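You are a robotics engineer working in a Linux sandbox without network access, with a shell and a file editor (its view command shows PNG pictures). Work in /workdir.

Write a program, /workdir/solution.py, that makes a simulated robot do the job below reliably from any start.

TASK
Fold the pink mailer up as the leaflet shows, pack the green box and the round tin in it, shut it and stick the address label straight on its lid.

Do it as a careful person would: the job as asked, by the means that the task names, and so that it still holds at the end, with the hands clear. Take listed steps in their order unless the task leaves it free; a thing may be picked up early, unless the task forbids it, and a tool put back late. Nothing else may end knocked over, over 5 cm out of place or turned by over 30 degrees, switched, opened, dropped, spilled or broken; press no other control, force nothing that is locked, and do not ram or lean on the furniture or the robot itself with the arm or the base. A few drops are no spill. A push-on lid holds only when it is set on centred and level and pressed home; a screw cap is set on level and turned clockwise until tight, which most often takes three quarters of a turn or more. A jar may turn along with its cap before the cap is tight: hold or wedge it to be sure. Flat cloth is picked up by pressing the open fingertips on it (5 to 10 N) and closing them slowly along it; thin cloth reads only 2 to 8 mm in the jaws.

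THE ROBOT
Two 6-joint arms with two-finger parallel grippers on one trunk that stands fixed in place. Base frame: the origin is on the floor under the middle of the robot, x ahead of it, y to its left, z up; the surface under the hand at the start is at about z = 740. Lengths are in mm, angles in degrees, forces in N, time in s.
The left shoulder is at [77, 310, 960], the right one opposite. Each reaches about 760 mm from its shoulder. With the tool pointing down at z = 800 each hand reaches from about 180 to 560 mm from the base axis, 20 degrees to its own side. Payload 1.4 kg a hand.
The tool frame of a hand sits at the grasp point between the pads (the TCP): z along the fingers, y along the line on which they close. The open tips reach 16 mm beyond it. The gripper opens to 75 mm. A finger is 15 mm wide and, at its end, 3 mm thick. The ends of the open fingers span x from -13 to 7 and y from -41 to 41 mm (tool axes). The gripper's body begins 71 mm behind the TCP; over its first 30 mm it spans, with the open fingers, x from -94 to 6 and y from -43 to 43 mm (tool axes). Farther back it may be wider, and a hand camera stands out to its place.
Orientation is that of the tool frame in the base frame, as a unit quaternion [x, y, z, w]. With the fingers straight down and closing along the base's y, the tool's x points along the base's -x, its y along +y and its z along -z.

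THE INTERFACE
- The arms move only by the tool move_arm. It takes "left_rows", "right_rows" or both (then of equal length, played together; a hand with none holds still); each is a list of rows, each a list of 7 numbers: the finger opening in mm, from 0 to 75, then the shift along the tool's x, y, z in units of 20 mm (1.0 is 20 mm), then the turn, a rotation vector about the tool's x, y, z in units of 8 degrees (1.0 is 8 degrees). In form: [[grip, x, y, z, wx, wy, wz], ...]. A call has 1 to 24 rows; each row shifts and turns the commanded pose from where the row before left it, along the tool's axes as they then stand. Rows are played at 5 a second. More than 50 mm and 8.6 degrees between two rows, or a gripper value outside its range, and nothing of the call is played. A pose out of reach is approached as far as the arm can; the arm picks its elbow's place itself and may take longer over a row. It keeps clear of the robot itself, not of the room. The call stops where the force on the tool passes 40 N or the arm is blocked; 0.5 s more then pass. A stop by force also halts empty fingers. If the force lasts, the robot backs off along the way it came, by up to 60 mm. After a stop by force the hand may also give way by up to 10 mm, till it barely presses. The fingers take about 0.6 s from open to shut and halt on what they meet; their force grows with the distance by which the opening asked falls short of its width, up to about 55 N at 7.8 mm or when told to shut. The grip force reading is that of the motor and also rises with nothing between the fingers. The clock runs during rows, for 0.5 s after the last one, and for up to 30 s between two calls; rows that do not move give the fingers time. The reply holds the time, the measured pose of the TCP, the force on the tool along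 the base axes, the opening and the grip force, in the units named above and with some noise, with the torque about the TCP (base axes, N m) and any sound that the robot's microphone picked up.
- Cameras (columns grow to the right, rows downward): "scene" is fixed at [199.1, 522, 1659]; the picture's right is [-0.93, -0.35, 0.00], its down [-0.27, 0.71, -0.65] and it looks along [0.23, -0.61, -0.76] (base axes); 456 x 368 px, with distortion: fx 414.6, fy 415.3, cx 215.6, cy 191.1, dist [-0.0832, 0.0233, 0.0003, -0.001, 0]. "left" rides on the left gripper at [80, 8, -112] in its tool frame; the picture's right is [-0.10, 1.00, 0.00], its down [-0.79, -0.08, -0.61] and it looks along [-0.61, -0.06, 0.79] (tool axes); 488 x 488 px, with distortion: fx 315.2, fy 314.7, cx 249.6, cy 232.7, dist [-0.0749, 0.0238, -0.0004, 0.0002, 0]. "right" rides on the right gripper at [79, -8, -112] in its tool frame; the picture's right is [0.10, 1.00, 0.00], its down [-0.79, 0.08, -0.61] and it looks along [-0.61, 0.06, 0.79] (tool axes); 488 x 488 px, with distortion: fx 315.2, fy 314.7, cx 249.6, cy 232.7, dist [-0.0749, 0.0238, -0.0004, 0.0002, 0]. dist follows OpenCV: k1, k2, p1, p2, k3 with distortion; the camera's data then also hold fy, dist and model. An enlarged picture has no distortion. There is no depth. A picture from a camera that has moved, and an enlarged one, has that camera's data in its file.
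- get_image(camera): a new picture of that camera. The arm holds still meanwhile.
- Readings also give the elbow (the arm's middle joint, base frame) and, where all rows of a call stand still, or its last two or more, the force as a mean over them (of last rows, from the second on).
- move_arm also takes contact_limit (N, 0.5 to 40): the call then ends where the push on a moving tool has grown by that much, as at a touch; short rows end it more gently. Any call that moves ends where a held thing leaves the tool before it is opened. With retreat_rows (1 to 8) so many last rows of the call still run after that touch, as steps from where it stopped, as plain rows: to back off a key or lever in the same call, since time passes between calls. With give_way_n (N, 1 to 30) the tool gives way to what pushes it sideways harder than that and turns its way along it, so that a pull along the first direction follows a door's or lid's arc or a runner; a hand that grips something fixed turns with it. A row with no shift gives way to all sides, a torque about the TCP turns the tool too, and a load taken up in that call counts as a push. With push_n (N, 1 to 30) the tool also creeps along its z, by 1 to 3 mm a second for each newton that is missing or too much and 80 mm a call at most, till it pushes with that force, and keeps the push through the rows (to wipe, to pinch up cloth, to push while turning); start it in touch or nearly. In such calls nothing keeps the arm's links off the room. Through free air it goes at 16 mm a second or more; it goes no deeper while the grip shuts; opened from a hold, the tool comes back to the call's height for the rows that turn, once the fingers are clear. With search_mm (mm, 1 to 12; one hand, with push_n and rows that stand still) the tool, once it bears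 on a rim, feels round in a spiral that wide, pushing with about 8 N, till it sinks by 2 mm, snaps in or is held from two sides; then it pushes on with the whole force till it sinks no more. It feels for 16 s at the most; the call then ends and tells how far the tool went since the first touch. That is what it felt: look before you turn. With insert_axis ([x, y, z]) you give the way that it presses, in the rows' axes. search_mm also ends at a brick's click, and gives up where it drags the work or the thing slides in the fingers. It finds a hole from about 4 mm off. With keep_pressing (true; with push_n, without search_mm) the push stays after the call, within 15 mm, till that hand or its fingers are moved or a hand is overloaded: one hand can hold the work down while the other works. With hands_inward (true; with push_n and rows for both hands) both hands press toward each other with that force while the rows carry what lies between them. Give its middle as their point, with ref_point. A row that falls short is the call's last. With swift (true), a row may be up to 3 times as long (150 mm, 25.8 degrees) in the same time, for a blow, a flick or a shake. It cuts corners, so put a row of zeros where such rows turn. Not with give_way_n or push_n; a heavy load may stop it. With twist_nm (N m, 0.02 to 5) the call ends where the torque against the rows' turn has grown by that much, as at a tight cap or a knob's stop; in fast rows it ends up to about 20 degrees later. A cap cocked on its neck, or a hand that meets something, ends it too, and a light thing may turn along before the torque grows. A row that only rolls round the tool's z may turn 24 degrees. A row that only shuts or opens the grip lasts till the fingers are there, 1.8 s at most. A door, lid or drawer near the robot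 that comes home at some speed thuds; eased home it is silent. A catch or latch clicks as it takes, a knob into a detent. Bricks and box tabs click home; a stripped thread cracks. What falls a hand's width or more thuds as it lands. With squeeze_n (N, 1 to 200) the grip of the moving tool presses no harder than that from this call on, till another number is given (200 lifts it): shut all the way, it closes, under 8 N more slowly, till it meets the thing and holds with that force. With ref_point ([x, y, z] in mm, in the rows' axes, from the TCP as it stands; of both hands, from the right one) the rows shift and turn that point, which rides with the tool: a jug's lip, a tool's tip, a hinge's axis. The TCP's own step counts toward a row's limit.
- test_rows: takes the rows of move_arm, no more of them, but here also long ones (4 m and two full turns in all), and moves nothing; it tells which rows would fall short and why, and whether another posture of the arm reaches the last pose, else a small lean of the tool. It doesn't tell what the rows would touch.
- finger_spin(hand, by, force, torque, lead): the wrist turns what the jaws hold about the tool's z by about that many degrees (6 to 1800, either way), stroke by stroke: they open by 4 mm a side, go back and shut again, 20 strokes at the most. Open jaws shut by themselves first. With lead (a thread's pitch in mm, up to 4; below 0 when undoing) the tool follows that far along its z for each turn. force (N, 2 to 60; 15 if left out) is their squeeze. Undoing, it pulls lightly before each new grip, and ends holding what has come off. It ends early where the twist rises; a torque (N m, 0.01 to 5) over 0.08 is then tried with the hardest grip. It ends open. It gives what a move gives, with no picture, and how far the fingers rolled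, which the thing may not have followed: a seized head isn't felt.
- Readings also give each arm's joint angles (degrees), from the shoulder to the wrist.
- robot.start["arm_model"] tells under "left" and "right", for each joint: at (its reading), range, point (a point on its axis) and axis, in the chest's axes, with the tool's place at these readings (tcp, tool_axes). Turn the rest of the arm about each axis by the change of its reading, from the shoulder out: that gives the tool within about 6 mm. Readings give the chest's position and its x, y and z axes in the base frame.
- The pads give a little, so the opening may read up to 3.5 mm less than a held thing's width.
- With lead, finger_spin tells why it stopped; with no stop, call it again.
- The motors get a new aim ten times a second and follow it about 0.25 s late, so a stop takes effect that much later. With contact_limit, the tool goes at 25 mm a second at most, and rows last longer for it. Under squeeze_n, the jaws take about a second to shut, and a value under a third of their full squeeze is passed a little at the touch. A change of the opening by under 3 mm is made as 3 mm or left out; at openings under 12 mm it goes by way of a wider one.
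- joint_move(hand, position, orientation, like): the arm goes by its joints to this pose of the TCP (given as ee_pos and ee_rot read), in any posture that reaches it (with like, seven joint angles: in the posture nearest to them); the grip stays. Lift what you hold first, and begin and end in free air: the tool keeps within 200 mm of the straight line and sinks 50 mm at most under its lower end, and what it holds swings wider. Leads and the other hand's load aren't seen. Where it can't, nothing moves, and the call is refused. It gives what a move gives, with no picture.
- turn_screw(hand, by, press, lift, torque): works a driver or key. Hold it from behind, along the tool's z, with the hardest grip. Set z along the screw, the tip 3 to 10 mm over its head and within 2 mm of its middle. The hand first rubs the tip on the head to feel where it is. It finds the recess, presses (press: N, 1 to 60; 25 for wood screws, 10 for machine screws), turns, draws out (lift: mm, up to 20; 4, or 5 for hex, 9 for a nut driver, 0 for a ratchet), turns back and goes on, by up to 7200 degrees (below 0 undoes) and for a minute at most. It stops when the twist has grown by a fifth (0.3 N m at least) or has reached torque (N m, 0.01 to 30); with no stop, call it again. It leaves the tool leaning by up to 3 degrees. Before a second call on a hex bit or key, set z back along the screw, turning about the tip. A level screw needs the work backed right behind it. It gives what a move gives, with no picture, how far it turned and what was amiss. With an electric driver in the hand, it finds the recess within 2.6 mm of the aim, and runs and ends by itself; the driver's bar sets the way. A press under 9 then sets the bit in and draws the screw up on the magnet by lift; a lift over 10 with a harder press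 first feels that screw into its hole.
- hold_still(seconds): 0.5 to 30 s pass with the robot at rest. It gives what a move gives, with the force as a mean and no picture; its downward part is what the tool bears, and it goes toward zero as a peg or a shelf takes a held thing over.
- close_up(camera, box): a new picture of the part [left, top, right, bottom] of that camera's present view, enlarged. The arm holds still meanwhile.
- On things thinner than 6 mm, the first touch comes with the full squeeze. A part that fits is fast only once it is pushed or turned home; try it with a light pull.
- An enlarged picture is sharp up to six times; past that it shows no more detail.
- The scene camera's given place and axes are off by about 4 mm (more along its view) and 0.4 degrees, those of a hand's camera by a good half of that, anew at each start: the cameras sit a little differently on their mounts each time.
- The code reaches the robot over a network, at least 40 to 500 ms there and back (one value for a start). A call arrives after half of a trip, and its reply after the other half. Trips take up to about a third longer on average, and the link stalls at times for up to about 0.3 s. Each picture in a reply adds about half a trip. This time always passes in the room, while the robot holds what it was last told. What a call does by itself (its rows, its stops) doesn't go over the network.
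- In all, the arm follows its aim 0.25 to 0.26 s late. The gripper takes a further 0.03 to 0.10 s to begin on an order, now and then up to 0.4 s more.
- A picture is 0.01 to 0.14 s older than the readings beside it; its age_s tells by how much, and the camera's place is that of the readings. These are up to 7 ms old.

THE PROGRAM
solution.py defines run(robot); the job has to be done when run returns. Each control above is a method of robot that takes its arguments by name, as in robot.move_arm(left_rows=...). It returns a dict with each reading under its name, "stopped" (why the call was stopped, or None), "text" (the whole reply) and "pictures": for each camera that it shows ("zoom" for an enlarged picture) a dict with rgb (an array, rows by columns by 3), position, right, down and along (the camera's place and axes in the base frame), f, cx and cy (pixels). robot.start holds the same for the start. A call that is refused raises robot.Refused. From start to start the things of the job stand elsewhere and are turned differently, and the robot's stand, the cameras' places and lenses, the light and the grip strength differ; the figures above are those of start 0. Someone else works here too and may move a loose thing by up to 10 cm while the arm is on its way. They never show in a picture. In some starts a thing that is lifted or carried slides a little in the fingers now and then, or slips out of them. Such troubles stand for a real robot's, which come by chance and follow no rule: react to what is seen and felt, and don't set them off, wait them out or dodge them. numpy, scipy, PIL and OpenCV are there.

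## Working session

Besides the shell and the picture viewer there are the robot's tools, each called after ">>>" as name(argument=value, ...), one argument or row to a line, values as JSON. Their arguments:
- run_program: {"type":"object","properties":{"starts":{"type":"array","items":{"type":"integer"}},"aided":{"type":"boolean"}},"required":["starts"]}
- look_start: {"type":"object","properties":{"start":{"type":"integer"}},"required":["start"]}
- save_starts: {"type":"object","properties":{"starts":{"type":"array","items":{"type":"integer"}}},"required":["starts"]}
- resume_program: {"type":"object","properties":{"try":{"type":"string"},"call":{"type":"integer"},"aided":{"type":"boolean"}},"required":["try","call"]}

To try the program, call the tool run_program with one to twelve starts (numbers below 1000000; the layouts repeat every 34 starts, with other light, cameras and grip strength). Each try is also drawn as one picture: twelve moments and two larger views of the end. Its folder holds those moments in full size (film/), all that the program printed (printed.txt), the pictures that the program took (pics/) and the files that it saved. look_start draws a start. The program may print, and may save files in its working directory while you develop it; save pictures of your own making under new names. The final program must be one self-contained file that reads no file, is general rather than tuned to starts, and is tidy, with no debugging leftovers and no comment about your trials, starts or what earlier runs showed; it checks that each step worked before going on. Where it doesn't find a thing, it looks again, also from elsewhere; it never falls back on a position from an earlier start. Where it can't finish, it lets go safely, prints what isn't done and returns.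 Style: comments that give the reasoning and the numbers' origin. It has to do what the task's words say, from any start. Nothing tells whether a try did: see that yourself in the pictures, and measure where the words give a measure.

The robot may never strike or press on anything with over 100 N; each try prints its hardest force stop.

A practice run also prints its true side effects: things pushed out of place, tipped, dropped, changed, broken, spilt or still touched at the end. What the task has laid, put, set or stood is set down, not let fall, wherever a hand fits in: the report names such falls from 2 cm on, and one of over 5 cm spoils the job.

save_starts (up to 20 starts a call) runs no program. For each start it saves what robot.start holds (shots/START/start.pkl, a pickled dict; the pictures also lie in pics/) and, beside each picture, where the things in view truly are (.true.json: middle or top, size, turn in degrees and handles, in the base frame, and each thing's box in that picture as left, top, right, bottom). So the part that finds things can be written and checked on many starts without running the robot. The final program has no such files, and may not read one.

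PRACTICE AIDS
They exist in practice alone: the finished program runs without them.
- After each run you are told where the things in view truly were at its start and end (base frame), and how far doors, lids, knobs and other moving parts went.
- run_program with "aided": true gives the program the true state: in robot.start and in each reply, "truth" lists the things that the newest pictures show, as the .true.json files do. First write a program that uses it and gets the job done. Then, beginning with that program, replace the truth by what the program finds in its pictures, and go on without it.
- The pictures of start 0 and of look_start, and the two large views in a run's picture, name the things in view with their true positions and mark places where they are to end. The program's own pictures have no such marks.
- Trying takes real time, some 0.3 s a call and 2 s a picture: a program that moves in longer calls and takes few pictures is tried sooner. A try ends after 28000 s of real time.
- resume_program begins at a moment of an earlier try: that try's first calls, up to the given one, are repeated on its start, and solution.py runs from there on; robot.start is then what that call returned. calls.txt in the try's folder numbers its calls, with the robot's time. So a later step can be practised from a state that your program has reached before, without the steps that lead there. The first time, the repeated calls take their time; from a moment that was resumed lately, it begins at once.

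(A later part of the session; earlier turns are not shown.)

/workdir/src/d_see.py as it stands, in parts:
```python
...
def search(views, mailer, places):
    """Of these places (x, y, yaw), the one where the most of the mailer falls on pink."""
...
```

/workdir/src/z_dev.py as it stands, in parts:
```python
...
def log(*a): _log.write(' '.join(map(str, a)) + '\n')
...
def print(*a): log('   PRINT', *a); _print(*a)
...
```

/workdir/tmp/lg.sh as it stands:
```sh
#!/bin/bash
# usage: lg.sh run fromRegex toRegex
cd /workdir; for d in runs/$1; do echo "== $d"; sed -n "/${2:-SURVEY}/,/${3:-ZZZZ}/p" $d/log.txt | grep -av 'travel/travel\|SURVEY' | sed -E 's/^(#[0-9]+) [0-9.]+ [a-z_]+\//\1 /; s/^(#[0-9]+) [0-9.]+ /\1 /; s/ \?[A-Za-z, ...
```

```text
truly, at the end (base frame, mm): pink mailer middle [218.0, 142.0, 743.0], turned -90.0 degrees; round tin middle [187.0, 139.0, 749.0], turned 76.0 degrees; address label middle [225.0, -200.0, 872.0], turned -119.0 degrees; pink mailer tuck flap middle [168.0, 142.0, 894.0], turned to 30.7 degrees (shut 90.0, open 0.0); pink mailer left lid wing middle [211.0, 220.0, 834.0], turned to 88.4 degrees (shut 90.0, open 0.0); pink mailer lid middle [227.0, 142.0, 847.0], turned to 33.1 degrees (shut 90.0, open 0.0); pink mailer left wall top middle [210.0, 227.0, 801.0], turned to 81.4 degrees (shut 90.0, open 0.0); pink mailer left inner wall middle [214.0, 223.0, 774.0], turned to 97.8 degrees (shut 90.0, open 0.0); pink mailer left outer wall middle [214.0, 230.0, 772.0], turned to 89.6 degrees (shut 90.0, open 0.0); pink mailer back wall middle [267.0, 142.0, 780.0], turned to 90.8 degrees (shut 90.0, open 0.0); pink mailer right lid wing middle [211.0, 65.0, 834.0], turned to 90.1 degrees (shut 90.0, open 0.0); pink mailer right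 wall top middle [210.0, 57.0, 801.0], turned to 82.2 degrees (shut 90.0, open 0.0); pink mailer front wall middle [161.0, 142.0, 764.0], turned to 89.8 degrees (shut 90.0, open 0.0); pink mailer right outer wall middle [214.0, 53.0, 772.0], turned to 89.6 degrees (shut 90.0, open 0.0); label feeder middle [563.0, -231.0, 777.0], turned -92.0 degrees; earth block middle [480.0, 458.0, 760.0], turned -90.0 degrees
truly, parts that move: pink mailer right front ear turns from 90 (shut) to 0 (open) degrees: -0 at the start, -37 to 153.9 on the way, 89.5 at the end; pink mailer left inner wall turns from 90 (shut) to 0 (open) degrees: 0 at the start, -2.1 to 109.7 on the way, 97.8 at the end; pink mailer right outer wall turns from 90 (shut) to 0 (open) degrees: -0 at the start, -1.6 to 90.6 on the way, 89.6 at the end; pink mailer right wall top turns from 90 (shut) to 0 (open) degrees: 0 at the start, -0.7 to 98.1 on the way, 82.2 at the end; pink mailer left wall top turns from 90 (shut) to 0 (open) degrees: 0 at the start, 0 to 99 on the way, 81.4 at the end; pink mailer right inner wall turns from 90 (shut) to 0 (open) degrees: 0 at the start, -6.6 to 107.4 on the way, 97.1 at the end; pink mailer left outer wall turns from 90 (shut) to 0 (open) degrees: -0 at the start, -0.4 to 90.5 on the way, 89.6 at the end; pink mailer left front ear turns from 90 (shut) to 0 (open) degrees: -0 at the start, -37 to 157.5 on the way, 89.5 at the end
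 PANELS if name in gains.keys() - fixed})
  File "solution.py", line 643, in recognise
    guess = refold(views, kept, state.confirmed, gains)
  File "solution.py", line 620, in refold
    first, last, step = RANGES[name.split()[-1]]
                        ~~~~~~^^^^^^^^^^^^^^^^^^
KeyError: 'base'

start 358: the program ran to its end; ended at 706 s after 417 calls; force stops 0; side effects: none; picture: runs/108_start358/film.png
truly, at the start (base frame, mm): pink mailer middle [361.0, 5.0, 741.0], turned -100.0 degrees; green box middle [558.0, 310.0, 749.0], turned 7.0 degrees; pink mailer inside top [365.0, 4.0, 743.0], turned -100.0 degrees; round tin middle [490.0, 207.0, 748.0], turned 76.0 degrees; address label middle [533.0, -210.0, 815.0], turned -103.0 degrees; pink mailer right outer wall middle [340.0, -110.0, 741.0], turned to -0.0 degrees (shut 90.0, open 0.0); pink mailer right wall top middle [334.0, -142.0, 741.0], turned to 0.0 degrees (shut 90.0, open 0.0); pink mailer right front ear middle [261.0, -87.0, 741.0], turned to -0.0 degrees (shut 90.0, open 0.0); pink mailer right inner wall middle [328.0, -174.0, 741.0], turned to 0.0 degrees (shut 90.0, open 0.0); pink mailer right back ear middle [422.0, -117.0, 741.0], turned to 0.0 degrees (shut 90.0, open 0.0); pink mailer front wall middle [280.0, 20.0, 741.0], turned to 0.0 degrees (shut 90.0, open 0.0); pink mailer back wall middle [443.0, -10.0, 741.0], turned to -0.0 degrees (shut 90.0, open 0.0); green lead middle [335.0, 528.0, 743.0]; pink mailer right lid wing middle [506.0, -122.0, 741.0], turned to 0.0 degrees (shut 90.0, open 0.0); pink mailer lid middle [523.0, -25.0, 741.0], turned to -0.0 degrees (shut 90.0, open 0.0); blue lead middle [415.0, 528.0, 743.0]
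truly, at the end (base frame, mm): address label middle [383.0, 28.0, 800.0], turned -102.0 degrees; pink mailer left wall top middle [397.0, 111.0, 800.0], turned to 82.3 degrees (shut 90.0, open 0.0); pink mailer right wall top middle [364.0, -57.0, 800.0], turned to 82.3 degrees (shut 90.0, open 0.0); pink mailer right outer wall middle [363.0, -60.0, 771.0], turned to 89.6 degrees (shut 90.0, open 0.0); pink mailer left lid wing middle [396.0, 103.0, 776.0], turned to 89.0 degrees (shut 90.0, open 0.0); pink mailer left outer wall middle [398.0, 114.0, 771.0], turned to 89.6 degrees (shut 90.0, open 0.0); pink mailer left inner wall middle [396.0, 107.0, 772.0], turned to 96.9 degrees (shut 90.0, open 0.0); pink mailer right inner wall middle [365.0, -53.0, 772.0], turned to 96.9 degrees (shut 90.0, open 0.0); pink mailer lid middle [381.0, 27.0, 797.0], turned to 91.5 degrees (shut 90.0, open 0.0); pink mailer back wall middle [433.0, 17.0, 771.0], turned to 91.0 degrees (shut 90.0, open 0.0); pink mailer front wall middle [327.0, 38.0, 770.0], turned to 89.4 degrees (shut 90.0, open 0.0); pink mailer tuck flap middle [330.0, 37.0, 769.0], turned to 88.0 degrees (shut 90.0, open 0.0); label feeder middle [575.0, -220.0, 777.0], turned -103.0 degrees; earth block middle [530.0, 458.0, 760.0], turned -90.0 degrees; blue lead middle [415.0, 528.0, 743.0]; green lead middle [335.0, 528.0, 743.0]
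truly, parts that move: pink mailer right outer wall turns from 90 (shut) to 0 (open) degrees: -0 at the start, -3 to 90.6 on the way, 89.6 at the end; pink mailer right wall top turns from 90 (shut) to 0 (open) degrees: 0 at the start, -0.6 to 98.6 on the way, 82.3 at the end; pink mailer right front ear turns from 90 (shut) to 0 (open) degrees: -0 at the start, -34.6 to 154.9 on the way, 89.5 at the end; pink mailer right inner wall turns from 90 (shut) to 0 (open) degrees: 0 at the start, -2.1 to 109.3 on the way, 96.9 at the end; pink mailer right back ear turns from 90 (shut) to 0 (open) degrees: 0 at the start, -9.6 to 162.5 on the way, 89.5 at the end; pink mailer front wall turns from 90 (shut) to 0 (open) degrees: 0 at the start, 0 to 148.5 on the way, 89.4 at the end; pink mailer back wall turns from 90 (shut) to 0 (open) degrees: -0 at the start, -0 to 91.3 on the way, 91 at the end; pink mailer right lid wing turns from 90 (shut) to 0 (open) degrees: 0 at the start, -1.1 to 154.3 on the way, 89.3 at the end

start 360: the program ran to its end; ended at 819 s after 442 calls; force stops 0; side effects: none; picture: runs/108_start360/film.png
truly, at the start (base frame, mm): pink mailer middle [311.0, -7.0, 741.0], turned -107.0 degrees; green box middle [494.0, 173.0, 749.0], turned 19.0 degrees; pink mailer inside top [315.0, -9.0, 743.0], turned -107.0 degrees; round tin middle [612.0, 70.0, 748.0], turned 148.0 degrees; address label middle [498.0, -279.0, 815.0], turned -113.0 degrees; blue plug middle [345.0, 551.0, 747.0], turned -174.0 degrees; green plug middle [305.0, 561.0, 747.0], turned -9.0 degrees; blue plug middle [385.0, 551.0, 747.0], turned -150.0 degrees; green plug middle [265.0, 561.0, 747.0], turned -12.0 degrees; blue lead middle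 [365.0, 428.0, 743.0]; green lead middle [285.0, 428.0, 743.0]; pink mailer right outer wall middle [277.0, -120.0, 741.0], turned to -0.0 degrees (shut 90.0, open 0.0); pink mailer right wall top middle [268.0, -151.0, 741.0], turned to 0.0 degrees (shut 90.0, open 0.0); pink mailer right back ear middle [358.0, -135.0, 741.0], turned to 0.0 degrees (shut 90.0, open 0.0); stylus stand middle [480.0, 460.0, 797.0], turned -90.0 degrees; pink mailer right inner wall middle [259.0, -181.0, 741.0], turned to 0.0 degrees (shut 90.0, open 0.0)
truly, at the end (base frame, mm): address label middle [384.0, -36.0, 799.0], turned -98.0 degrees; pink mailer left wall top middle [400.0, 53.0, 800.0], turned to 81.6 degrees (shut 90.0, open 0.0); pink mailer right wall top middle [377.0, -116.0, 800.0], turned to 82.1 degrees (shut 90.0, open 0.0); pink mailer left lid wing middle [400.0, 45.0, 776.0], turned to 89.6 degrees (shut 90.0, open 0.0); pink mailer left outer wall middle [401.0, 56.0, 771.0], turned to 89.6 degrees (shut 90.0, open 0.0); pink mailer left inner wall middle [400.0, 49.0, 772.0], turned to 97.6 degrees (shut 90.0, open 0.0); pink mailer right outer wall middle [377.0, -119.0, 771.0], turned to 89.6 degrees (shut 90.0, open 0.0); pink mailer right inner wall middle [378.0, -112.0, 772.0], turned to 97.1 degrees (shut 90.0, open 0.0); pink mailer right lid wing middle [379.0, -108.0, 776.0], turned to 90.7 degrees (shut 90.0, open 0.0); pink mailer lid middle [389.0, -32.0, 797.0], turned to 91.4 degrees (shut 90.0, open 0.0); pink mailer front wall middle [335.0, -24.0, 770.0], turned to 89.3 degrees (shut 90.0, open 0.0); pink mailer tuck flap middle [338.0, -25.0, 769.0], turned to 88.1 degrees (shut 90.0, open 0.0); pink mailer back wall middle [442.0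, -39.0, 771.0], turned to 91.1 degrees (shut 90.0, open 0.0); label feeder middle [537.0, -296.0, 777.0], turned -113.0 degrees; earth block middle [480.0, 358.0, 760.0], turned -90.0 degrees; stylus stand middle [480.0, 460.0, 797.0], turned -90.0 degrees
truly, parts that move: pink mailer right outer wall turns from 90 (shut) to 0 (open) degrees: -0 at the start, -1.6 to 90.9 on the way, 89.6 at the end; pink mailer right wall top turns from 90 (shut) to 0 (open) degrees: 0 at the start, -1 to 99 on the way, 82.1 at the end; pink mailer right back ear turns from 90 (shut) to 0 (open) degrees: 0 at the start, -9.5 to 144.6 on the way, 89.5 at the end; pink mailer right inner wall turns from 90 (shut) to 0 (open) degrees: 0 at the start, -2.3 to 111 on the way, 97.1 at the end; pink mailer left inner wall turns from 90 (shut) to 0 (open) degrees: 0 at the start, -2.5 to 111.8 on the way, 97.6 at the end; pink mailer left wall top turns from 90 (shut) to 0 (open) degrees: 0 at the start, 0 to 98.7 on the way, 81.6 at the end; pink mailer left front ear turns from 90 (shut) to 0 (open) degrees: -0 at the start, -24.1 to 154.2 on the way, 89.5 at the end; pink mailer left outer wall turns from 90 (shut) to 0 (open) degrees: -0 at the start, -0.5 to 90.6 on the way, 89.6 at the end

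start 361: the program ran to its end; ended at 761 s after 441 calls; force stops 0; side effects: none; picture: runs/108_start361/film.png
truly, at the start (base frame, mm): pink mailer middle [291.0, -22.0, 741.0], turned -96.0 degrees; green box middle [252.0, 284.0, 749.0], turned 143.0 degrees; pink mailer inside top [295.0, -23.0, 743.0], turned -96.0 degrees; round tin middle [589.0, 294.0, 748.0], turned -122.0 degrees; address label middle [416.0, -275.0, 815.0], turned -101.0 degrees; pink mailer left inner wall middle [311.0, 158.0, 741.0], turned to 0.0 degrees (shut 90.0, open 0.0); pink mailer front wall middle [209.0, -13.0, 741.0], turned to 0.0 degrees (shut 90.0, open 0.0); pink mailer right outer wall middle [278.0, -139.0, 741.0], turned to -0.0 degrees (shut 90.0, open 0.0); pink mailer right front ear middle [198.0, -121.0, 741.0], turned to -0.0 degrees (shut 90.0, open 0.0); pink mailer left wall top middle [308.0, 127.0, 741.0], turned to 0.0 degrees (shut 90.0, open 0.0); pink mailer back wall middle [374.0, -31.0, 741.0], turned to -0.0 degrees (shut 90.0, open 0.0); pink mailer right wall top middle [275.0, -171.0, 741.0], turned to 0.0 degrees (shut 90.0, open 0.0); pink mailer right back ear middle [360.0, -139.0, 741.0], turned to 0.0 degrees (shut 90.0, open 0.0); pink mailer left outer wall middle [304.0, 95.0, 741.0], turned to -0.0 degrees (shut 90.0, open 0.0); pink mailer right inner wall middle [271.0, -203.0, 741.0], turned to 0.0 degrees (shut 90.0, open 0.0); pink mailer left back ear middle [384.0, 77.0, 741.0], turned to 0.0 degrees (shut 90.0, open 0.0)
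truly, at the end (base frame, mm): address label middle [365.0, 2.0, 800.0], turned -99.0 degrees; pink mailer left wall top middle [379.0, 88.0, 800.0], turned to 81.3 degrees (shut 90.0, open 0.0); pink mailer right wall top middle [352.0, -80.0, 800.0], turned to 82.5 degrees (shut 90.0, open 0.0); label feeder middle [458.0, -283.0, 777.0], turned -101.0 degrees; pink mailer left lid wing middle [379.0, 80.0, 776.0], turned to 89.2 degrees (shut 90.0, open 0.0); pink mailer left outer wall middle [380.0, 91.0, 771.0], turned to 89.6 degrees (shut 90.0, open 0.0); pink mailer left inner wall middle [379.0, 84.0, 772.0], turned to 98.0 degrees (shut 90.0, open 0.0); pink mailer right outer wall middle [351.0, -83.0, 771.0], turned to 89.6 degrees (shut 90.0, open 0.0); pink mailer right inner wall middle [352.0, -76.0, 772.0], turned to 96.7 degrees (shut 90.0, open 0.0); pink mailer lid middle [366.0, 4.0, 797.0], turned to 91.3 degrees (shut 90.0, open 0.0); pink mailer back wall middle [418.0, -5.0, 771.0], turned to 91.1 degrees (shut 90.0, open 0.0); pink mailer tuck flap middle [315.0, 12.0, 770.0], turned to 88.3 degrees (shut 90.0, open 0.0); pink mailer front wall middle [312.0, 13.0, 770.0], turned to 89.3 degrees (shut 90.0, open 0.0); earth block middle [430.0, 408.0, 760.0], turned -90.0 degrees; blue lead middle [315.0, 478.0, 743.0]; mailer leaflet middle [710.0, -96.0, 873.0], turned -82.0 degrees
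truly, parts that move: pink mailer left inner wall turns from 90 (shut) to 0 (open) degrees: 0 at the start, -2.9 to 109.7 on the way, 98 at the end; pink mailer front wall turns from 90 (shut) to 0 (open) degrees: 0 at the start, 0 to 152.5 on the way, 89.3 at the end; pink mailer right outer wall turns from 90 (shut) to 0 (open) degrees: -0 at the start, -3.6 to 90.6 on the way, 89.6 at the end; pink mailer right front ear turns from 90 (shut) to 0 (open) degrees: -0 at the start, -49 to 154.3 on the way, 89.5 at the end; pink mailer left wall top turns from 90 (shut) to 0 (open) degrees: 0 at the start, -0.1 to 98.8 on the way, 81.3 at the end; pink mailer back wall turns from 90 (shut) to 0 (open) degrees: -0 at the start, -0 to 91.3 on the way, 91.1 at the end; pink mailer right wall top turns from 90 (shut) to 0 (open) degrees: 0 at the start, -0.7 to 98.9 on the way, 82.5 at the end; pink mailer right back ear turns from 90 (shut) to 0 (open) degrees: 0 at the start, -8.4 to 161.1 on the way, 89.5 at the end
packing the green box: the green box has been moved

start 362: the program ran to its end; ended at 852 s after 434 calls; force stops 1, the hardest at 40 N; side effects: none; picture: runs/108_start362/film.png
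truly, at the start (base frame, mm): pink mailer middle [263.0, 41.0, 741.0], turned -98.0 degrees; green box middle [448.0, 240.0, 749.0], turned -8.0 degrees; pink mailer inside top [267.0, 40.0, 743.0], turned -98.0 degrees; round tin middle [383.0, 351.0, 748.0], turned 43.0 degrees; address label middle [470.0, -242.0, 815.0], turned -93.0 degrees; pink mailer right outer wall middle [247.0, -76.0, 741.0], turned to -0.0 degrees (shut 90.0, open 0.0); pink mailer right back ear middle [329.0, -78.0, 741.0], turned to 0.0 degrees (shut 90.0, open 0.0); pink mailer right wall top middle [242.0, -108.0, 741.0], turned to 0.0 degrees (shut 90.0, open 0.0); pink mailer back wall middle [345.0, 29.0, 741.0], turned to -0.0 degrees (shut 90.0, open 0.0); pink mailer right inner wall middle [238.0, -139.0, 741.0], turned to 0.0 degrees (shut 90.0, open 0.0); pink mailer right front ear middle [167.0, -55.0, 741.0], turned to -0.0 degrees (shut 90.0, open 0.0); pink mailer front wall middle [181.0, 52.0, 741.0], turned to 0.0 degrees (shut 90.0, open 0.0); pink mailer right lid wing middle [413.0, -80.0, 741.0], turned to 0.0 degrees (shut 90.0, open 0.0); pink mailer left inner wall middle [288.0, 221.0, 741.0], turned to 0.0 degrees (shut 90.0, open 0.0); pink mailer lid middle [426.0, 18.0, 741.0], turned to -0.0 degrees (shut 90.0, open 0.0); pink mailer left wall top middle [284.0, 189.0, 741.0], turned to 0.0 degrees (shut 90.0, open 0.0)
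truly, at the end (base frame, mm): address label middle [362.0, 36.0, 800.0], turned -104.0 degrees; pink mailer left wall top middle [383.0, 122.0, 800.0], turned to 82.0 degrees (shut 90.0, open 0.0); pink mailer right wall top middle [341.0, -43.0, 800.0], turned to 82.5 degrees (shut 90.0, open 0.0); pink mailer left lid wing middle [381.0, 114.0, 776.0], turned to 89.7 degrees (shut 90.0, open 0.0); pink mailer right outer wall middle [340.0, -46.0, 771.0], turned to 89.6 degrees (shut 90.0, open 0.0); pink mailer left outer wall middle [383.0, 126.0, 771.0], turned to 89.6 degrees (shut 90.0, open 0.0); pink mailer left inner wall middle [382.0, 119.0, 772.0], turned to 97.3 degrees (shut 90.0, open 0.0); pink mailer right inner wall middle [342.0, -39.0, 772.0], turned to 96.7 degrees (shut 90.0, open 0.0); pink mailer lid middle [362.0, 40.0, 797.0], turned to 91.4 degrees (shut 90.0, open 0.0); pink mailer front wall middle [309.0, 53.0, 770.0], turned to 89.3 degrees (shut 90.0, open 0.0); pink mailer tuck flap middle [312.0, 52.0, 769.0], turned to 88.1 degrees (shut 90.0, open 0.0); pink mailer back wall middle [413.0, 27.0, 771.0], turned to 91.1 degrees (shut 90.0, open 0.0); label feeder middle [513.0, -244.0, 777.0], turned -93.0 degrees; earth block middle [430.0, 458.0, 760.0], turned -90.0 degrees; mailer leaflet middle [734.0, 77.0, 873.0], turned -83.0 degrees; blue lead middle [315.0, 528.0, 743.0]
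truly, parts that move: pink mailer right outer wall turns from 90 (shut) to 0 (open) degrees: -0 at the start, -1.7 to 90.6 on the way, 89.6 at the end; pink mailer right back ear turns from 90 (shut) to 0 (open) degrees: 0 at the start, -7 to 162.4 on the way, 89.5 at the end; pink mailer right wall top turns from 90 (shut) to 0 (open) degrees: 0 at the start, -0.5 to 98.5 on the way, 82.5 at the end; pink mailer back wall turns from 90 (shut) to 0 (open) degrees: -0 at the start, -0 to 91.3 on the way, 91.1 at the end; pink mailer right inner wall turns from 90 (shut) to 0 (open) degrees: 0 at the start, -2.4 to 109.6 on the way, 96.7 at the end; pink mailer right front ear turns from 90 (shut) to 0 (open) degrees: -0 at the start, -37.5 to 154.9 on the way, 89.5 at the end; pink mailer front wall turns from 90 (shut) to 0 (open) degrees: 0 at the start, 0 to 149.3 on the way, 89.3 at the end; pink mailer right lid wing turns from 90 (shut) to 0 (open) degrees: 0 at the start, -1.1 to 160.3 on the way, 93.2 at the end

start 363: the program ran to its end; ended at 760 s after 447 calls; force stops 0; side effects: none; picture: runs/108_start363/film.png
truly, at the start (base frame, mm): pink mailer middle [313.0, -69.0, 741.0], turned -108.0 degrees; green box middle [476.0, 231.0, 749.0], turned -79.0 degrees; pink mailer inside top [316.0, -70.0, 743.0], turned -108.0 degrees; round tin middle [592.0, 221.0, 748.0], turned 109.0 degrees; address label middle [464.0, -284.0, 815.0], turned -112.0 degrees; pink mailer back wall middle [391.0, -95.0, 741.0], turned to -0.0 degrees (shut 90.0, open 0.0); pink mailer left inner wall middle [370.0, 103.0, 741.0], turned to 0.0 degrees (shut 90.0, open 0.0); pink mailer right outer wall middle [275.0, -180.0, 741.0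], turned to -0.0 degrees (shut 90.0, open 0.0); pink mailer right back ear middle [356.0, -198.0, 741.0], turned to 0.0 degrees (shut 90.0, open 0.0); pink mailer left wall top middle [360.0, 73.0, 741.0], turned to 0.0 degrees (shut 90.0, open 0.0); pink mailer front wall middle [234.0, -43.0, 741.0], turned to 0.0 degrees (shut 90.0, open 0.0); pink mailer right wall top middle [265.0, -211.0, 741.0], turned to 0.0 degrees (shut 90.0, open 0.0); pink mailer right front ear middle [201.0, -146.0, 741.0], turned to -0.0 degrees (shut 90.0, open 0.0); pink mailer left outer wall middle [350.0, 43.0, 741.0], turned to -0.0 degrees (shut 90.0, open 0.0); pink mailer right inner wall middle [255.0, -241.0, 741.0], turned to 0.0 degrees (shut 90.0, open 0.0); pink mailer left front ear middle [270.0, 60.0, 741.0], turned to -0.0 degrees (shut 90.0, open 0.0)
truly, at the end (base frame, mm): address label middle [387.0, 12.0, 799.0], turned -101.0 degrees; pink mailer left wall top middle [407.0, 95.0, 800.0], turned to 81.1 degrees (shut 90.0, open 0.0); pink mailer right wall top middle [373.0, -72.0, 800.0], turned to 80.8 degrees (shut 90.0, open 0.0); pink mailer left lid wing middle [406.0, 87.0, 776.0], turned to 89.1 degrees (shut 90.0, open 0.0); pink mailer left outer wall middle [408.0, 98.0, 771.0], turned to 89.6 degrees (shut 90.0, open 0.0); pink mailer left inner wall middle [406.0, 91.0, 772.0], turned to 98.1 degrees (shut 90.0, open 0.0); pink mailer right outer wall middle [372.0, -76.0, 771.0], turned to 89.6 degrees (shut 90.0, open 0.0); pink mailer right inner wall middle [374.0, -69.0, 772.0], turned to 98.4 degrees (shut 90.0, open 0.0); pink mailer lid middle [390.0, 11.0, 797.0], turned to 91.5 degrees (shut 90.0, open 0.0); label feeder middle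 [504.0, -300.0, 777.0], turned -112.0 degrees; pink mailer back wall middle [442.0, 0.0, 771.0], turned to 91.0 degrees (shut 90.0, open 0.0); pink mailer front wall middle [337.0, 22.0, 770.0], turned to 89.4 degrees (shut 90.0, open 0.0); pink mailer tuck flap middle [340.0, 21.0, 769.0], turned to 88.1 degrees (shut 90.0, open 0.0); earth block middle [480.0, 358.0, 760.0], turned -90.0 degrees; stylus stand middle [480.0, 460.0, 797.0], turned -90.0 degrees
truly, parts that move: pink mailer back wall turns from 90 (shut) to 0 (open) degrees: -0 at the start, -0 to 91.3 on the way, 91 at the end; pink mailer left inner wall turns from 90 (shut) to 0 (open) degrees: 0 at the start, -2.3 to 110.9 on the way, 98.1 at the end; pink mailer right outer wall turns from 90 (shut) to 0 (open) degrees: -0 at the start, -2.6 to 90.6 on the way, 89.6 at the end; pink mailer right back ear turns from 90 (shut) to 0 (open) degrees: 0 at the start, -7 to 147.3 on the way, 89.5 at the end; pink mailer left wall top turns from 90 (shut) to 0 (open) degrees: 0 at the start, 0 to 98.8 on the way, 81.1 at the end; pink mailer front wall turns from 90 (shut) to 0 (open) degrees: 0 at the start, 0 to 147.3 on the way, 89.4 at the end; pink mailer right wall top turns from 90 (shut) to 0 (open) degrees: 0 at the start, -0.5 to 99 on the way, 80.8 at the end; pink mailer right front ear turns from 90 (shut) to 0 (open) degrees: -0 at the start, -29.1 to 152.5 on the way, 89.5 at the end

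start 364: the program ran to its end; ended at 750 s after 471 calls; force stops 0; side effects: none; picture: runs/108_start364/film.png
truly, at the start (base frame, mm): pink mailer middle [232.0, 50.0, 741.0], turned -92.0 degrees; green box middle [560.0, 126.0, 749.0], turned -105.0 degrees; pink mailer inside top [236.0, 49.0, 743.0], turned -92.0 degrees; round tin middle [586.0, 279.0, 748.0], turned -111.0 degrees; address label middle [473.0, -257.0, 815.0], turned -61.0 degrees; pink mailer right back ear middle [309.0, -62.0, 741.0], turned to 0.0 degrees (shut 90.0, open 0.0); pink mailer right outer wall middle [227.0, -68.0, 741.0], turned to -0.0 degrees (shut 90.0, open 0.0); pink mailer left back ear middle [318.0, 155.0, 741.0], turned to 0.0 degrees (shut 90.0, open 0.0); pink mailer right wall top middle [226.0, -100.0, 741.0], turned to 0.0 degrees (shut 90.0, open 0.0); pink mailer left lid wing middle [401.0, 141.0, 741.0], turned to 0.0 degrees (shut 90.0, open 0.0); pink mailer right inner wall middle [225.0, -132.0, 741.0], turned to 0.0 degrees (shut 90.0, open 0.0); pink mailer back wall middle [315.0, 46.0, 741.0], turned to -0.0 degrees (shut 90.0, open 0.0); pink mailer left outer wall middle [237.0, 167.0, 741.0], turned to -0.0 degrees (shut 90.0, open 0.0); pink mailer left wall top middle [238.0, 199.0, 741.0], turned to 0.0 degrees (shut 90.0, open 0.0); pink mailer right lid wing middle [393.0, -55.0, 741.0], turned to 0.0 degrees (shut 90.0, open 0.0); pink mailer left inner wall middle [239.0, 231.0, 741.0], turned to 0.0 degrees (shut 90.0, open 0.0)
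truly, at the end (base frame, mm): address label middle [378.0, 15.0, 799.0], turned -99.0 degrees; pink mailer left wall top middle [388.0, 100.0, 800.0], turned to 82.1 degrees (shut 90.0, open 0.0); pink mailer right wall top middle [360.0, -68.0, 800.0], turned to 82.4 degrees (shut 90.0, open 0.0); pink mailer left lid wing middle [388.0, 92.0, 776.0], turned to 90.8 degrees (shut 90.0, open 0.0); pink mailer left outer wall middle [389.0, 103.0, 771.0], turned to 89.6 degrees (shut 90.0, open 0.0); pink mailer left inner wall middle [388.0, 96.0, 772.0], turned to 97.1 degrees (shut 90.0, open 0.0); pink mailer right outer wall middle [360.0, -71.0, 771.0], turned to 89.6 degrees (shut 90.0, open 0.0); pink mailer right inner wall middle [361.0, -64.0, 772.0], turned to 96.9 degrees (shut 90.0, open 0.0); pink mailer lid middle [375.0, 16.0, 797.0], turned to 91.4 degrees (shut 90.0, open 0.0); label feeder middle [510.0, -236.0, 777.0], turned -61.0 degrees; pink mailer front wall middle [321.0, 25.0, 770.0], turned to 89.4 degrees (shut 90.0, open 0.0); pink mailer tuck flap middle [324.0, 24.0, 769.0], turned to 88.1 degrees (shut 90.0, open 0.0); pink mailer back wall middle [427.0, 7.0, 771.0], turned to 91.1 degrees (shut 90.0, open 0.0); earth block middle [430.0, 408.0, 760.0], turned -90.0 degrees; blue lead middle [315.0, 478.0, 743.0]; stylus stand middle [430.0, 510.0, 797.0], turned -90.0 degrees
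truly, parts that move: pink mailer right back ear turns from 90 (shut) to 0 (open) degrees: 0 at the start, -11 to 159.7 on the way, 89.5 at the end; pink mailer right outer wall turns from 90 (shut) to 0 (open) degrees: -0 at the start, -5.3 to 90.7 on the way, 89.6 at the end; pink mailer left back ear turns from 90 (shut) to 0 (open) degrees: 0 at the start, -1.6 to 161.6 on the way, 89.5 at the end; pink mailer right wall top turns from 90 (shut) to 0 (open) degrees: 0 at the start, -1.1 to 98.3 on the way, 82.4 at the end; pink mailer left lid wing turns from 90 (shut) to 0 (open) degrees: 0 at the start, -33.8 to 157 on the way, 90.8 at the end; pink mailer right inner wall turns from 90 (shut) to 0 (open) degrees: 0 at the start, -7.2 to 108.7 on the way, 96.9 at the end; pink mailer back wall turns from 90 (shut) to 0 (open) degrees: -0 at the start, -0 to 91.3 on the way, 91.1 at the end; pink mailer left outer wall turns from 90 (shut) to 0 (open) degrees: -0 at the start, -0.5 to 90.6 on the way, 89.6 at the end
packing the green box: the green box is not in the jaws
```

```bash
cd /workdir && W=170 tmp/lg.sh '108*347' 'ck0 ' 'ZZZ' | grep -av '^ *File\|^  \|Traceback' | head -40; for d in runs/108_*; do echo "$d $(sed -n '/ck1 /,/ck2 /p' $d/log.txt | grep -a 'LOOK\|>>.*F=1[3-9]' | sed -E 's/.*LOOK . sup ([0-9.]+) err \[[^]]*\] (\{[^}]*\}).*tilt [0-9]+/ L\2/; s/.*>>.*tilt [0-9]+/ >/; s/ (B|lid|tuck|[LR](be|w|o|t|i))=[-0-9]+//g; s/ \?.*//; s/ \|.*//' | tr '\n' ' ')"; done
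```

```text
== runs/108_start347
#57 ===== ck0 @56 raising the back wall
#60 LOOK l sup 0.77 err [0 0 0] {} moved [0 0 0] true [249.7 97.7 0.2] tilt 0 | 0.3s
#62 lift_lid R3 at [180.7 -124.5 38 ] d [3.2 0.2 0.5] r [-0.3 0 0 ] F [-2.9 -1.2 2.9] w 59.0 
#64 pinch_up L1 at [76.4 92.6 25.9] d [0.8 -0.2 0.1] r [0.1 0.1 0.1] F [1.3 -0.9 1.2] 
#65 pinch_up L2 at [75.1 92.8 12.5] d [-0.5 0 0.7] r [0 0 0] F [0.6 0.7 1.2] 
#66 pinch_up L10 at [74 93.5 2.6] d [-1.6 0.8 4.8] r [0.5 -0.3 0.2] F [-3.2 0.1 27 ] 
#67 pinch_up L3 at [75.9 93.8 2.6] d [0.3 1 4.8] r [0.3 -0.2 0.2] F [0.3 -0.7 24.1] w 65.0 
#68 pinch_up L6 at [75.5 92.5 11.8] d [4 0.2 2.4] r [-0.2 -1.3 -0.4] F [1.2 -0.8 21.9] w 56.9 
#69 >> [248.7 96.8 0.2] tilt 0 B=11 Lbe=15
#70 lift_lid R7 at [179 -50.5 36.5] d [2.7 -7.8 -6.9] r [-1.6 0.5 -1.1] F [-3.7 -4.9 2.1] w 59.0 
#71 lift_lid L2 at [78.4 94.6 13.1] d [6.9 2.4 3.7] r [0.1 -2.2 0.2] F [0.7 1.4 16.3] w 65.3 
#72 let_go L14 at [57.1 97.6 105.3] d [2.9 1.2 2.9] r [0.3 -0.9 0.2] F [-1.2 0.3 -2.4] w 65.8 
#74 hold_base L3 at [-0.3 51.2 17.4] d [-2.3 1.2 -0.4] r [-0.1 0.2 -0.3] F [0 2.6 3.5] w 50.4 
#75 hold_base L10 at [-0.4 52.3 5.5] d [-2.4 2.3 1.8] r [0.3 0.4 0.4] F [0.9 -1.4 23.2] w 50.2 
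#76 >> [252.7 94.7 4.2] tilt 0 F=1 B=12 lid=3 Lbe=6 Rw=30
#77 lift_lid R22 at [74.4 -61.8 113.9] d [-4.3 -2.4 -4.7] r [-0.7 1.3 -0.4] F [3.4 -0.3 -1.5] w 48.0 
#78 >> [252.7 94.7 4.2] tilt 0 F=1 B=68 lid=8 Lbe=6 Rw=16
#79 lift_lid R6 at [97.9 -58.7 110.5] d [-2.8 3.3 -1.3] r [0.9 -0.6 1.2] F [-0.4 -1.9 0.3] w 2.4 g 51 
#80 raise_back R2 at [108.7 -58.3 105.8] d [-3.8 3.7 1.7] r [0.8 -0.3 1.2] F [4.3 -0.4 -1.4] w 2.4 g 51 
#81 let_go L14 at [3.6 69.2 96.1] d [1.6 -1.5 0.1] r [-0.1 -0.6 0.2] F [4.2 -1 -0.9] w 50.4 
 PLAN [249.8 97.6 0.1] -> [390 -25.5 -15 ] cost 167 () 0.6s
 PLAN [249.8 97.6 0.1] -> [372 49.5 0 ] cost 340 () 0.9s
 PLAN [249.8 97.6 0.1] -> [386 96.5 -7 ] cost 6 ('green box', 'tin') 0.5s
 PLAN [249.8 97.6 0.1] -> [372 49.5 0 ] cost 160 ('green box', 'tin') 0.5s
#83 let_go R7 at [134.5 -116.3 173.6] d [2.7 2.3 1.4] r [0.5 -0.1 -0.7] F [-2.2 0.5 -2.1] w 36.2 
#87 LOOK l sup 0.27 err [37 -12 4] {Lbe: -6, Lw: 6, Rw: 68} moved [-52 11 -2] true [197.9 108.5 -1.8] tilt 0 Lbe=6 Rw=11 | 1.7s
#90 LOOK l sup 0.16 err [63 0 -3] {lid: 73, Lbe: -6, Lw: 27, Rw: 54} moved [-52 11 -2] true [197.9 108.5 -1.8] tilt 0 Lbe=6 Rw=11 | 4.7s
#93 LOOK l sup 0.17 err [103 -12 37] {Lbe: -6, Rw: 97} moved [-52 11 -2] true [197.9 108.5 -1.8] tilt 0 Lbe=6 Rw=11 | 6.2s
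 log(f'#{Dev.n} {Dev.t} ===== ck{k} @{Dev.moved}', step[0]); j.insist(*step)
 ~~~~~~~~^^^^^^^
 attempt(*args)
 ~~~~~~~^^^^^^^
 bender, place = self.choose({side: overbend_needs(side, angle), holder: handing + overbend_needs(holder, angle)}, favourite=side)
 ~~~~~~~~~~~^^^^^^^^^^^^^^^^^^^^^^^^^^^^^^^^^^^^^^^^^^^^^^^^^^^^^^^^^^^^^^^^^^^^^^^^^^^^^^^^^^^^^^^^^^^^^^^^^^^^^^
 side, place = super().choose(options, first, **kw); c = self.place_costs(place[None], options[side], ())[0]
 ~~~~~~~~~~~~~~^^^^^^^^^^^^^^^^^^^^^^
 self.slide(min((name for name in LOOSE if name in self.bench.blocks), key=lambda name: self.bench.blocks[name].gap(room)), room)
 ~~~~~~~~~~^^^^^^^^^^^^^^^^^^^^^^^^^^^^^^^^^^^^^^^^^^^^^^^^^^^^^^^^^^^^^^^^^^^^^^^^^^^^^^^^^^^^^^^^^^^^^^^^^^^^^^^^^^^^^^^^^^^^^^
 self.recover()
runs/108_start347 
runs/108_start348  > F=135 Lfe=-1 Rfe=-1  > F=148 Lfe=-34 Rfe=-34  L{} F=88 Rfe=-17 
runs/108_start351  > F=16 Rfe=1  > F=135 Lfe=-1 Rfe=-1  > F=159 Lfe=-71 Rfe=-71  L{} F=94 Lfe=-38 
runs/108_start352  > F=18 Rfe=1  > F=135 Lfe=-1 Rfe=-1  > F=138 Lfe=-8 Rfe=-8  L{} F=82 Rfe=-1  > F=140 Lfe=-11 Rfe=-11  > F=161 Lfe=-79 Rfe=-79  L{} F=81 Rfe=-45 
runs/108_start353  > F=14 Rfe=1  > F=135 Lfe=-1 Rfe=-1  > F=160 Lfe=-74 Rfe=-74  L{} F=94 Rfe=-41 
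runs/108_start356  > F=135 Lfe=-1 Rfe=-1  > F=149 Lfe=-37 Rfe=-37  L{} F=88 Rfe=-18 
runs/108_start358  > F=135 Lfe=-1 Rfe=-1  > F=148 Lfe=-35 Rfe=-35  L{} F=88 Rfe=-17 
runs/108_start360  > F=145 Lfe=-24 Rfe=-24  L{} F=86 Lfe=-10 
runs/108_start361  > F=18 Rfe=1  > F=135 Lfe=-1 Rfe=-1  > F=152 Lfe=-49 Rfe=-49  L{} F=90 Lfe=-24 
runs/108_start362  > F=13 Rfe=1  > F=135 Lfe=-1 Rfe=-1  > F=149 Lfe=-38 Rfe=-38  L{} F=89 Lfe=-18 Rfe=-18 
runs/108_start363  > F=18 Rfe=1  > F=135 Lfe=-1 Rfe=-1  > F=147 Lfe=-29 Rfe=-29  L{} F=88 Lfe=-14 
runs/108_start364  > F=16 Rfe=1  > F=134  > F=154 Lfe=-55 Rfe=-55  L{} F=91 Lfe=-27 
```

```bash
cd /workdir && cat > tmp/fw.py <<'E'
import re,glob,sys,numpy as np
np.set_printoptions(precision=1,suppress=True)
num=lambda s:np.array([float(x) for x in s.split()])
for d in sorted(glob.glob('runs/10[68]_*/log.txt')):
    L=open(d).read().split('\n')
    for i,l in enumerate(L):
        m=re.search(r'raise_front ([LR])(\d+) at \[(.*?)\] d \[(.*?)\] r \[(.*?)\] F \[(.*?)\]',l)
        if m and i+4<len(L) and re.search(r'>>.*F=1[2-4]\d',L[i+1]) and 'raise_front' in L[i+2]+L[i+3]:
            rest=[x for x in L[i+2:i+8]]
            m2=[re.search(r'raise_front ([LR])(\d+) at \[(.*?)\] d \[(.*?)\] r \[(.*?)\] F \[(.*?)\]',x) for x in rest]
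            pk=next(k for k,x in enumerate(rest) if '>>' in x) if any('>>' in x for x in rest) else None
            if pk is None: continue
            m2=[x for x in m2[:pk] if x][-1]
            g=lambda x:(num(re.search(r'\[(.*?)\]',x)[1]),int(re.search(r'F=(\d+)',x)[1]))
            (p0,f0),(p1,f1)=g(L[i+1]),g(rest[pk])
            a,b=num(m[3]),num(m2[3])
            print(d[5:17],m[1],m2[2],'F',f0,f1,'tip0',a,'step',b-a,'moved',p1-p0,'r',num(m2[5]),'force',num(m2[6]))
E
python3 tmp/fw.py
```

```text
106_start306 R 5 F 134 141 tip0 [  0.9 -33.8  27.7] step [ 2.4 -0.7 -4. ] moved [0. 0. 0.] r [-0.4 -2.3  0.6] force [-5.4  1.3 11.6]
106_start308 L 5 F 133 140 tip0 [ 4.7 31.  30.8] step [ 2.4  0.1 -3.7] moved [ 0.  0. -1.] r [-0.8 -3.5 -0.4] force [-6.2 -1.4 11.1]
106_start310 L 5 F 135 142 tip0 [-2.5 31.6 30. ] step [ 3.2  0.5 -4.4] moved [ 0.  0. -1.] r [-0.4 -2.1 -0.2] force [-4.2 -0.8 11. ]
106_start311 L 5 F 134 140 tip0 [-3.6 33.  28.3] step [ 2.4  0.7 -4. ] moved [0. 0. 0.] r [ 0.4 -1.5 -0.6] force [-2.7 -1.6 10.5]
106_start315 L 5 F 135 142 tip0 [ 0.8 34.8 29.3] step [ 3.   1.1 -4. ] moved [1. 0. 0.] r [ 0.5 -2.7 -0.4] force [-7.3 -1.3 11.1]
106_start316 R 5 F 135 143 tip0 [  5.1 -34.2  28.9] step [ 4.1 -1.7 -2.9] moved [0. 0. 0.] r [-0.5 -3.7  0.6] force [-3.6  0.2 10.2]
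106_start321 R 5 F 135 145 tip0 [  8.3 -34.2  33.9] step [ 3.5 -0.4 -6. ] moved [0. 0. 0.] r [-0.  -4.1 -0.1] force [-3.3  0.9  9. ]
106_start325 R 5 F 134 143 tip0 [  5.3 -30.6  31.2] step [ 4.4 -0.3 -5.5] moved [0. 0. 0.] r [ 0.4 -4.   0.6] force [2.5 0.9 9.7]
106_start333 R 5 F 135 143 tip0 [  4.6 -32.9  30.4] step [ 2.6 -0.5 -4.8] moved [0. 0. 0.] r [ 0.2 -3.2  0.3] force [-5.4  1.4 10.4]
106_start336 R 5 F 135 142 tip0 [  2.7 -34.9  29.4] step [ 2.8 -0.1 -4.1] moved [0. 0. 0.] r [ 0.5 -3.1  0.2] force [-4.6  1.5 10.4]
106_start339 L 5 F 134 141 tip0 [ 0.6 34.2 27.9] step [ 3.3  0.7 -2.9] moved [0. 0. 0.] r [-0.  -2.2 -0.4] force [-1.6 -0.7 10.4]
108_start348 L 7 F 135 148 tip0 [-5.9 32.8 28.3] step [ 4.3  1.  -5.8] moved [0. 0. 0.] r [ 0.3 -1.2 -0.3] force [-8.7 -1.6 14.4]
108_start351 R 7 F 135 159 tip0 [ -2.2 -32.   29.8] step [ 5.8  0.  -6.8] moved [1. 0. 1.] r [ 0.2 -2.5  0.3] force [-6.5  2.7 13.4]
108_start352 L 7 F 135 138 tip0 [ 2.4 32.3 31.5] step [ 3.   1.1 -3. ] moved [ 0.  0. -1.] r [-0.1 -2.8 -0.3] force [-12.3  -1.6  17.8]
108_start352 L 10 F 140 161 tip0 [ 2.6 35.4 38.8] step [ 12.   1. -17.] moved [0. 0. 0.] r [ 0.6 -5.4 -0.5] force [-8.1 -0.8 14.1]
108_start353 L 7 F 135 160 tip0 [12.3 31.3 36.3] step [  6.5   1.3 -10.5] moved [0. 0. 0.] r [-0.4 -6.4 -0.6] force [ 3.  -3.3 15.8]
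108_start356 L 7 F 135 149 tip0 [-0.5 32.6 31. ] step [ 6.4  1.2 -5.8] moved [ 0.  0. -1.] r [-0.1 -3.2 -0.4] force [-8.  -1.4 14.2]
108_start358 L 7 F 135 148 tip0 [-3.3 32.5 30.4] step [ 4.8  1.3 -7.4] moved [0. 0. 0.] r [ 0.3 -2.2 -0.4] force [-7.8 -1.7 14.8]
108_start360 R 7 F 129 145 tip0 [  7.6 -34.6  30.9] step [ 6.6 -0.4 -8.2] moved [0. 0. 0.] r [-0.2 -4.9  0.6] force [-4.2  2.1 14. ]
108_start361 R 7 F 135 152 tip0 [  0.4 -28.7  31. ] step [ 5.3 -1.4 -7.4] moved [0. 0. 0.] r [ 0.3 -3.1  0.5] force [-5.8  3.  16.4]
108_start362 R 7 F 135 149 tip0 [  1.4 -31.3  28.6] step [ 5.  -0.6 -7.2] moved [0. 0. 0.] r [ 0.4 -3.2  0.7] force [-8.4  0.9 13.7]
108_start363 R 7 F 135 147 tip0 [  1.4 -33.5  27.7] step [ 4.1 -1.  -6.7] moved [1. 0. 0.] r [-0.6 -2.9  0.5] force [-7.9  1.4 15.3]
108_start364 R 7 F 134 154 tip0 [ -1.3 -34.8  28.8] step [ 6.6 -2.  -7. ] moved [1. 0. 0.] r [-1.1 -3.   0.2] force [-4.4  2.1 14.1]
```

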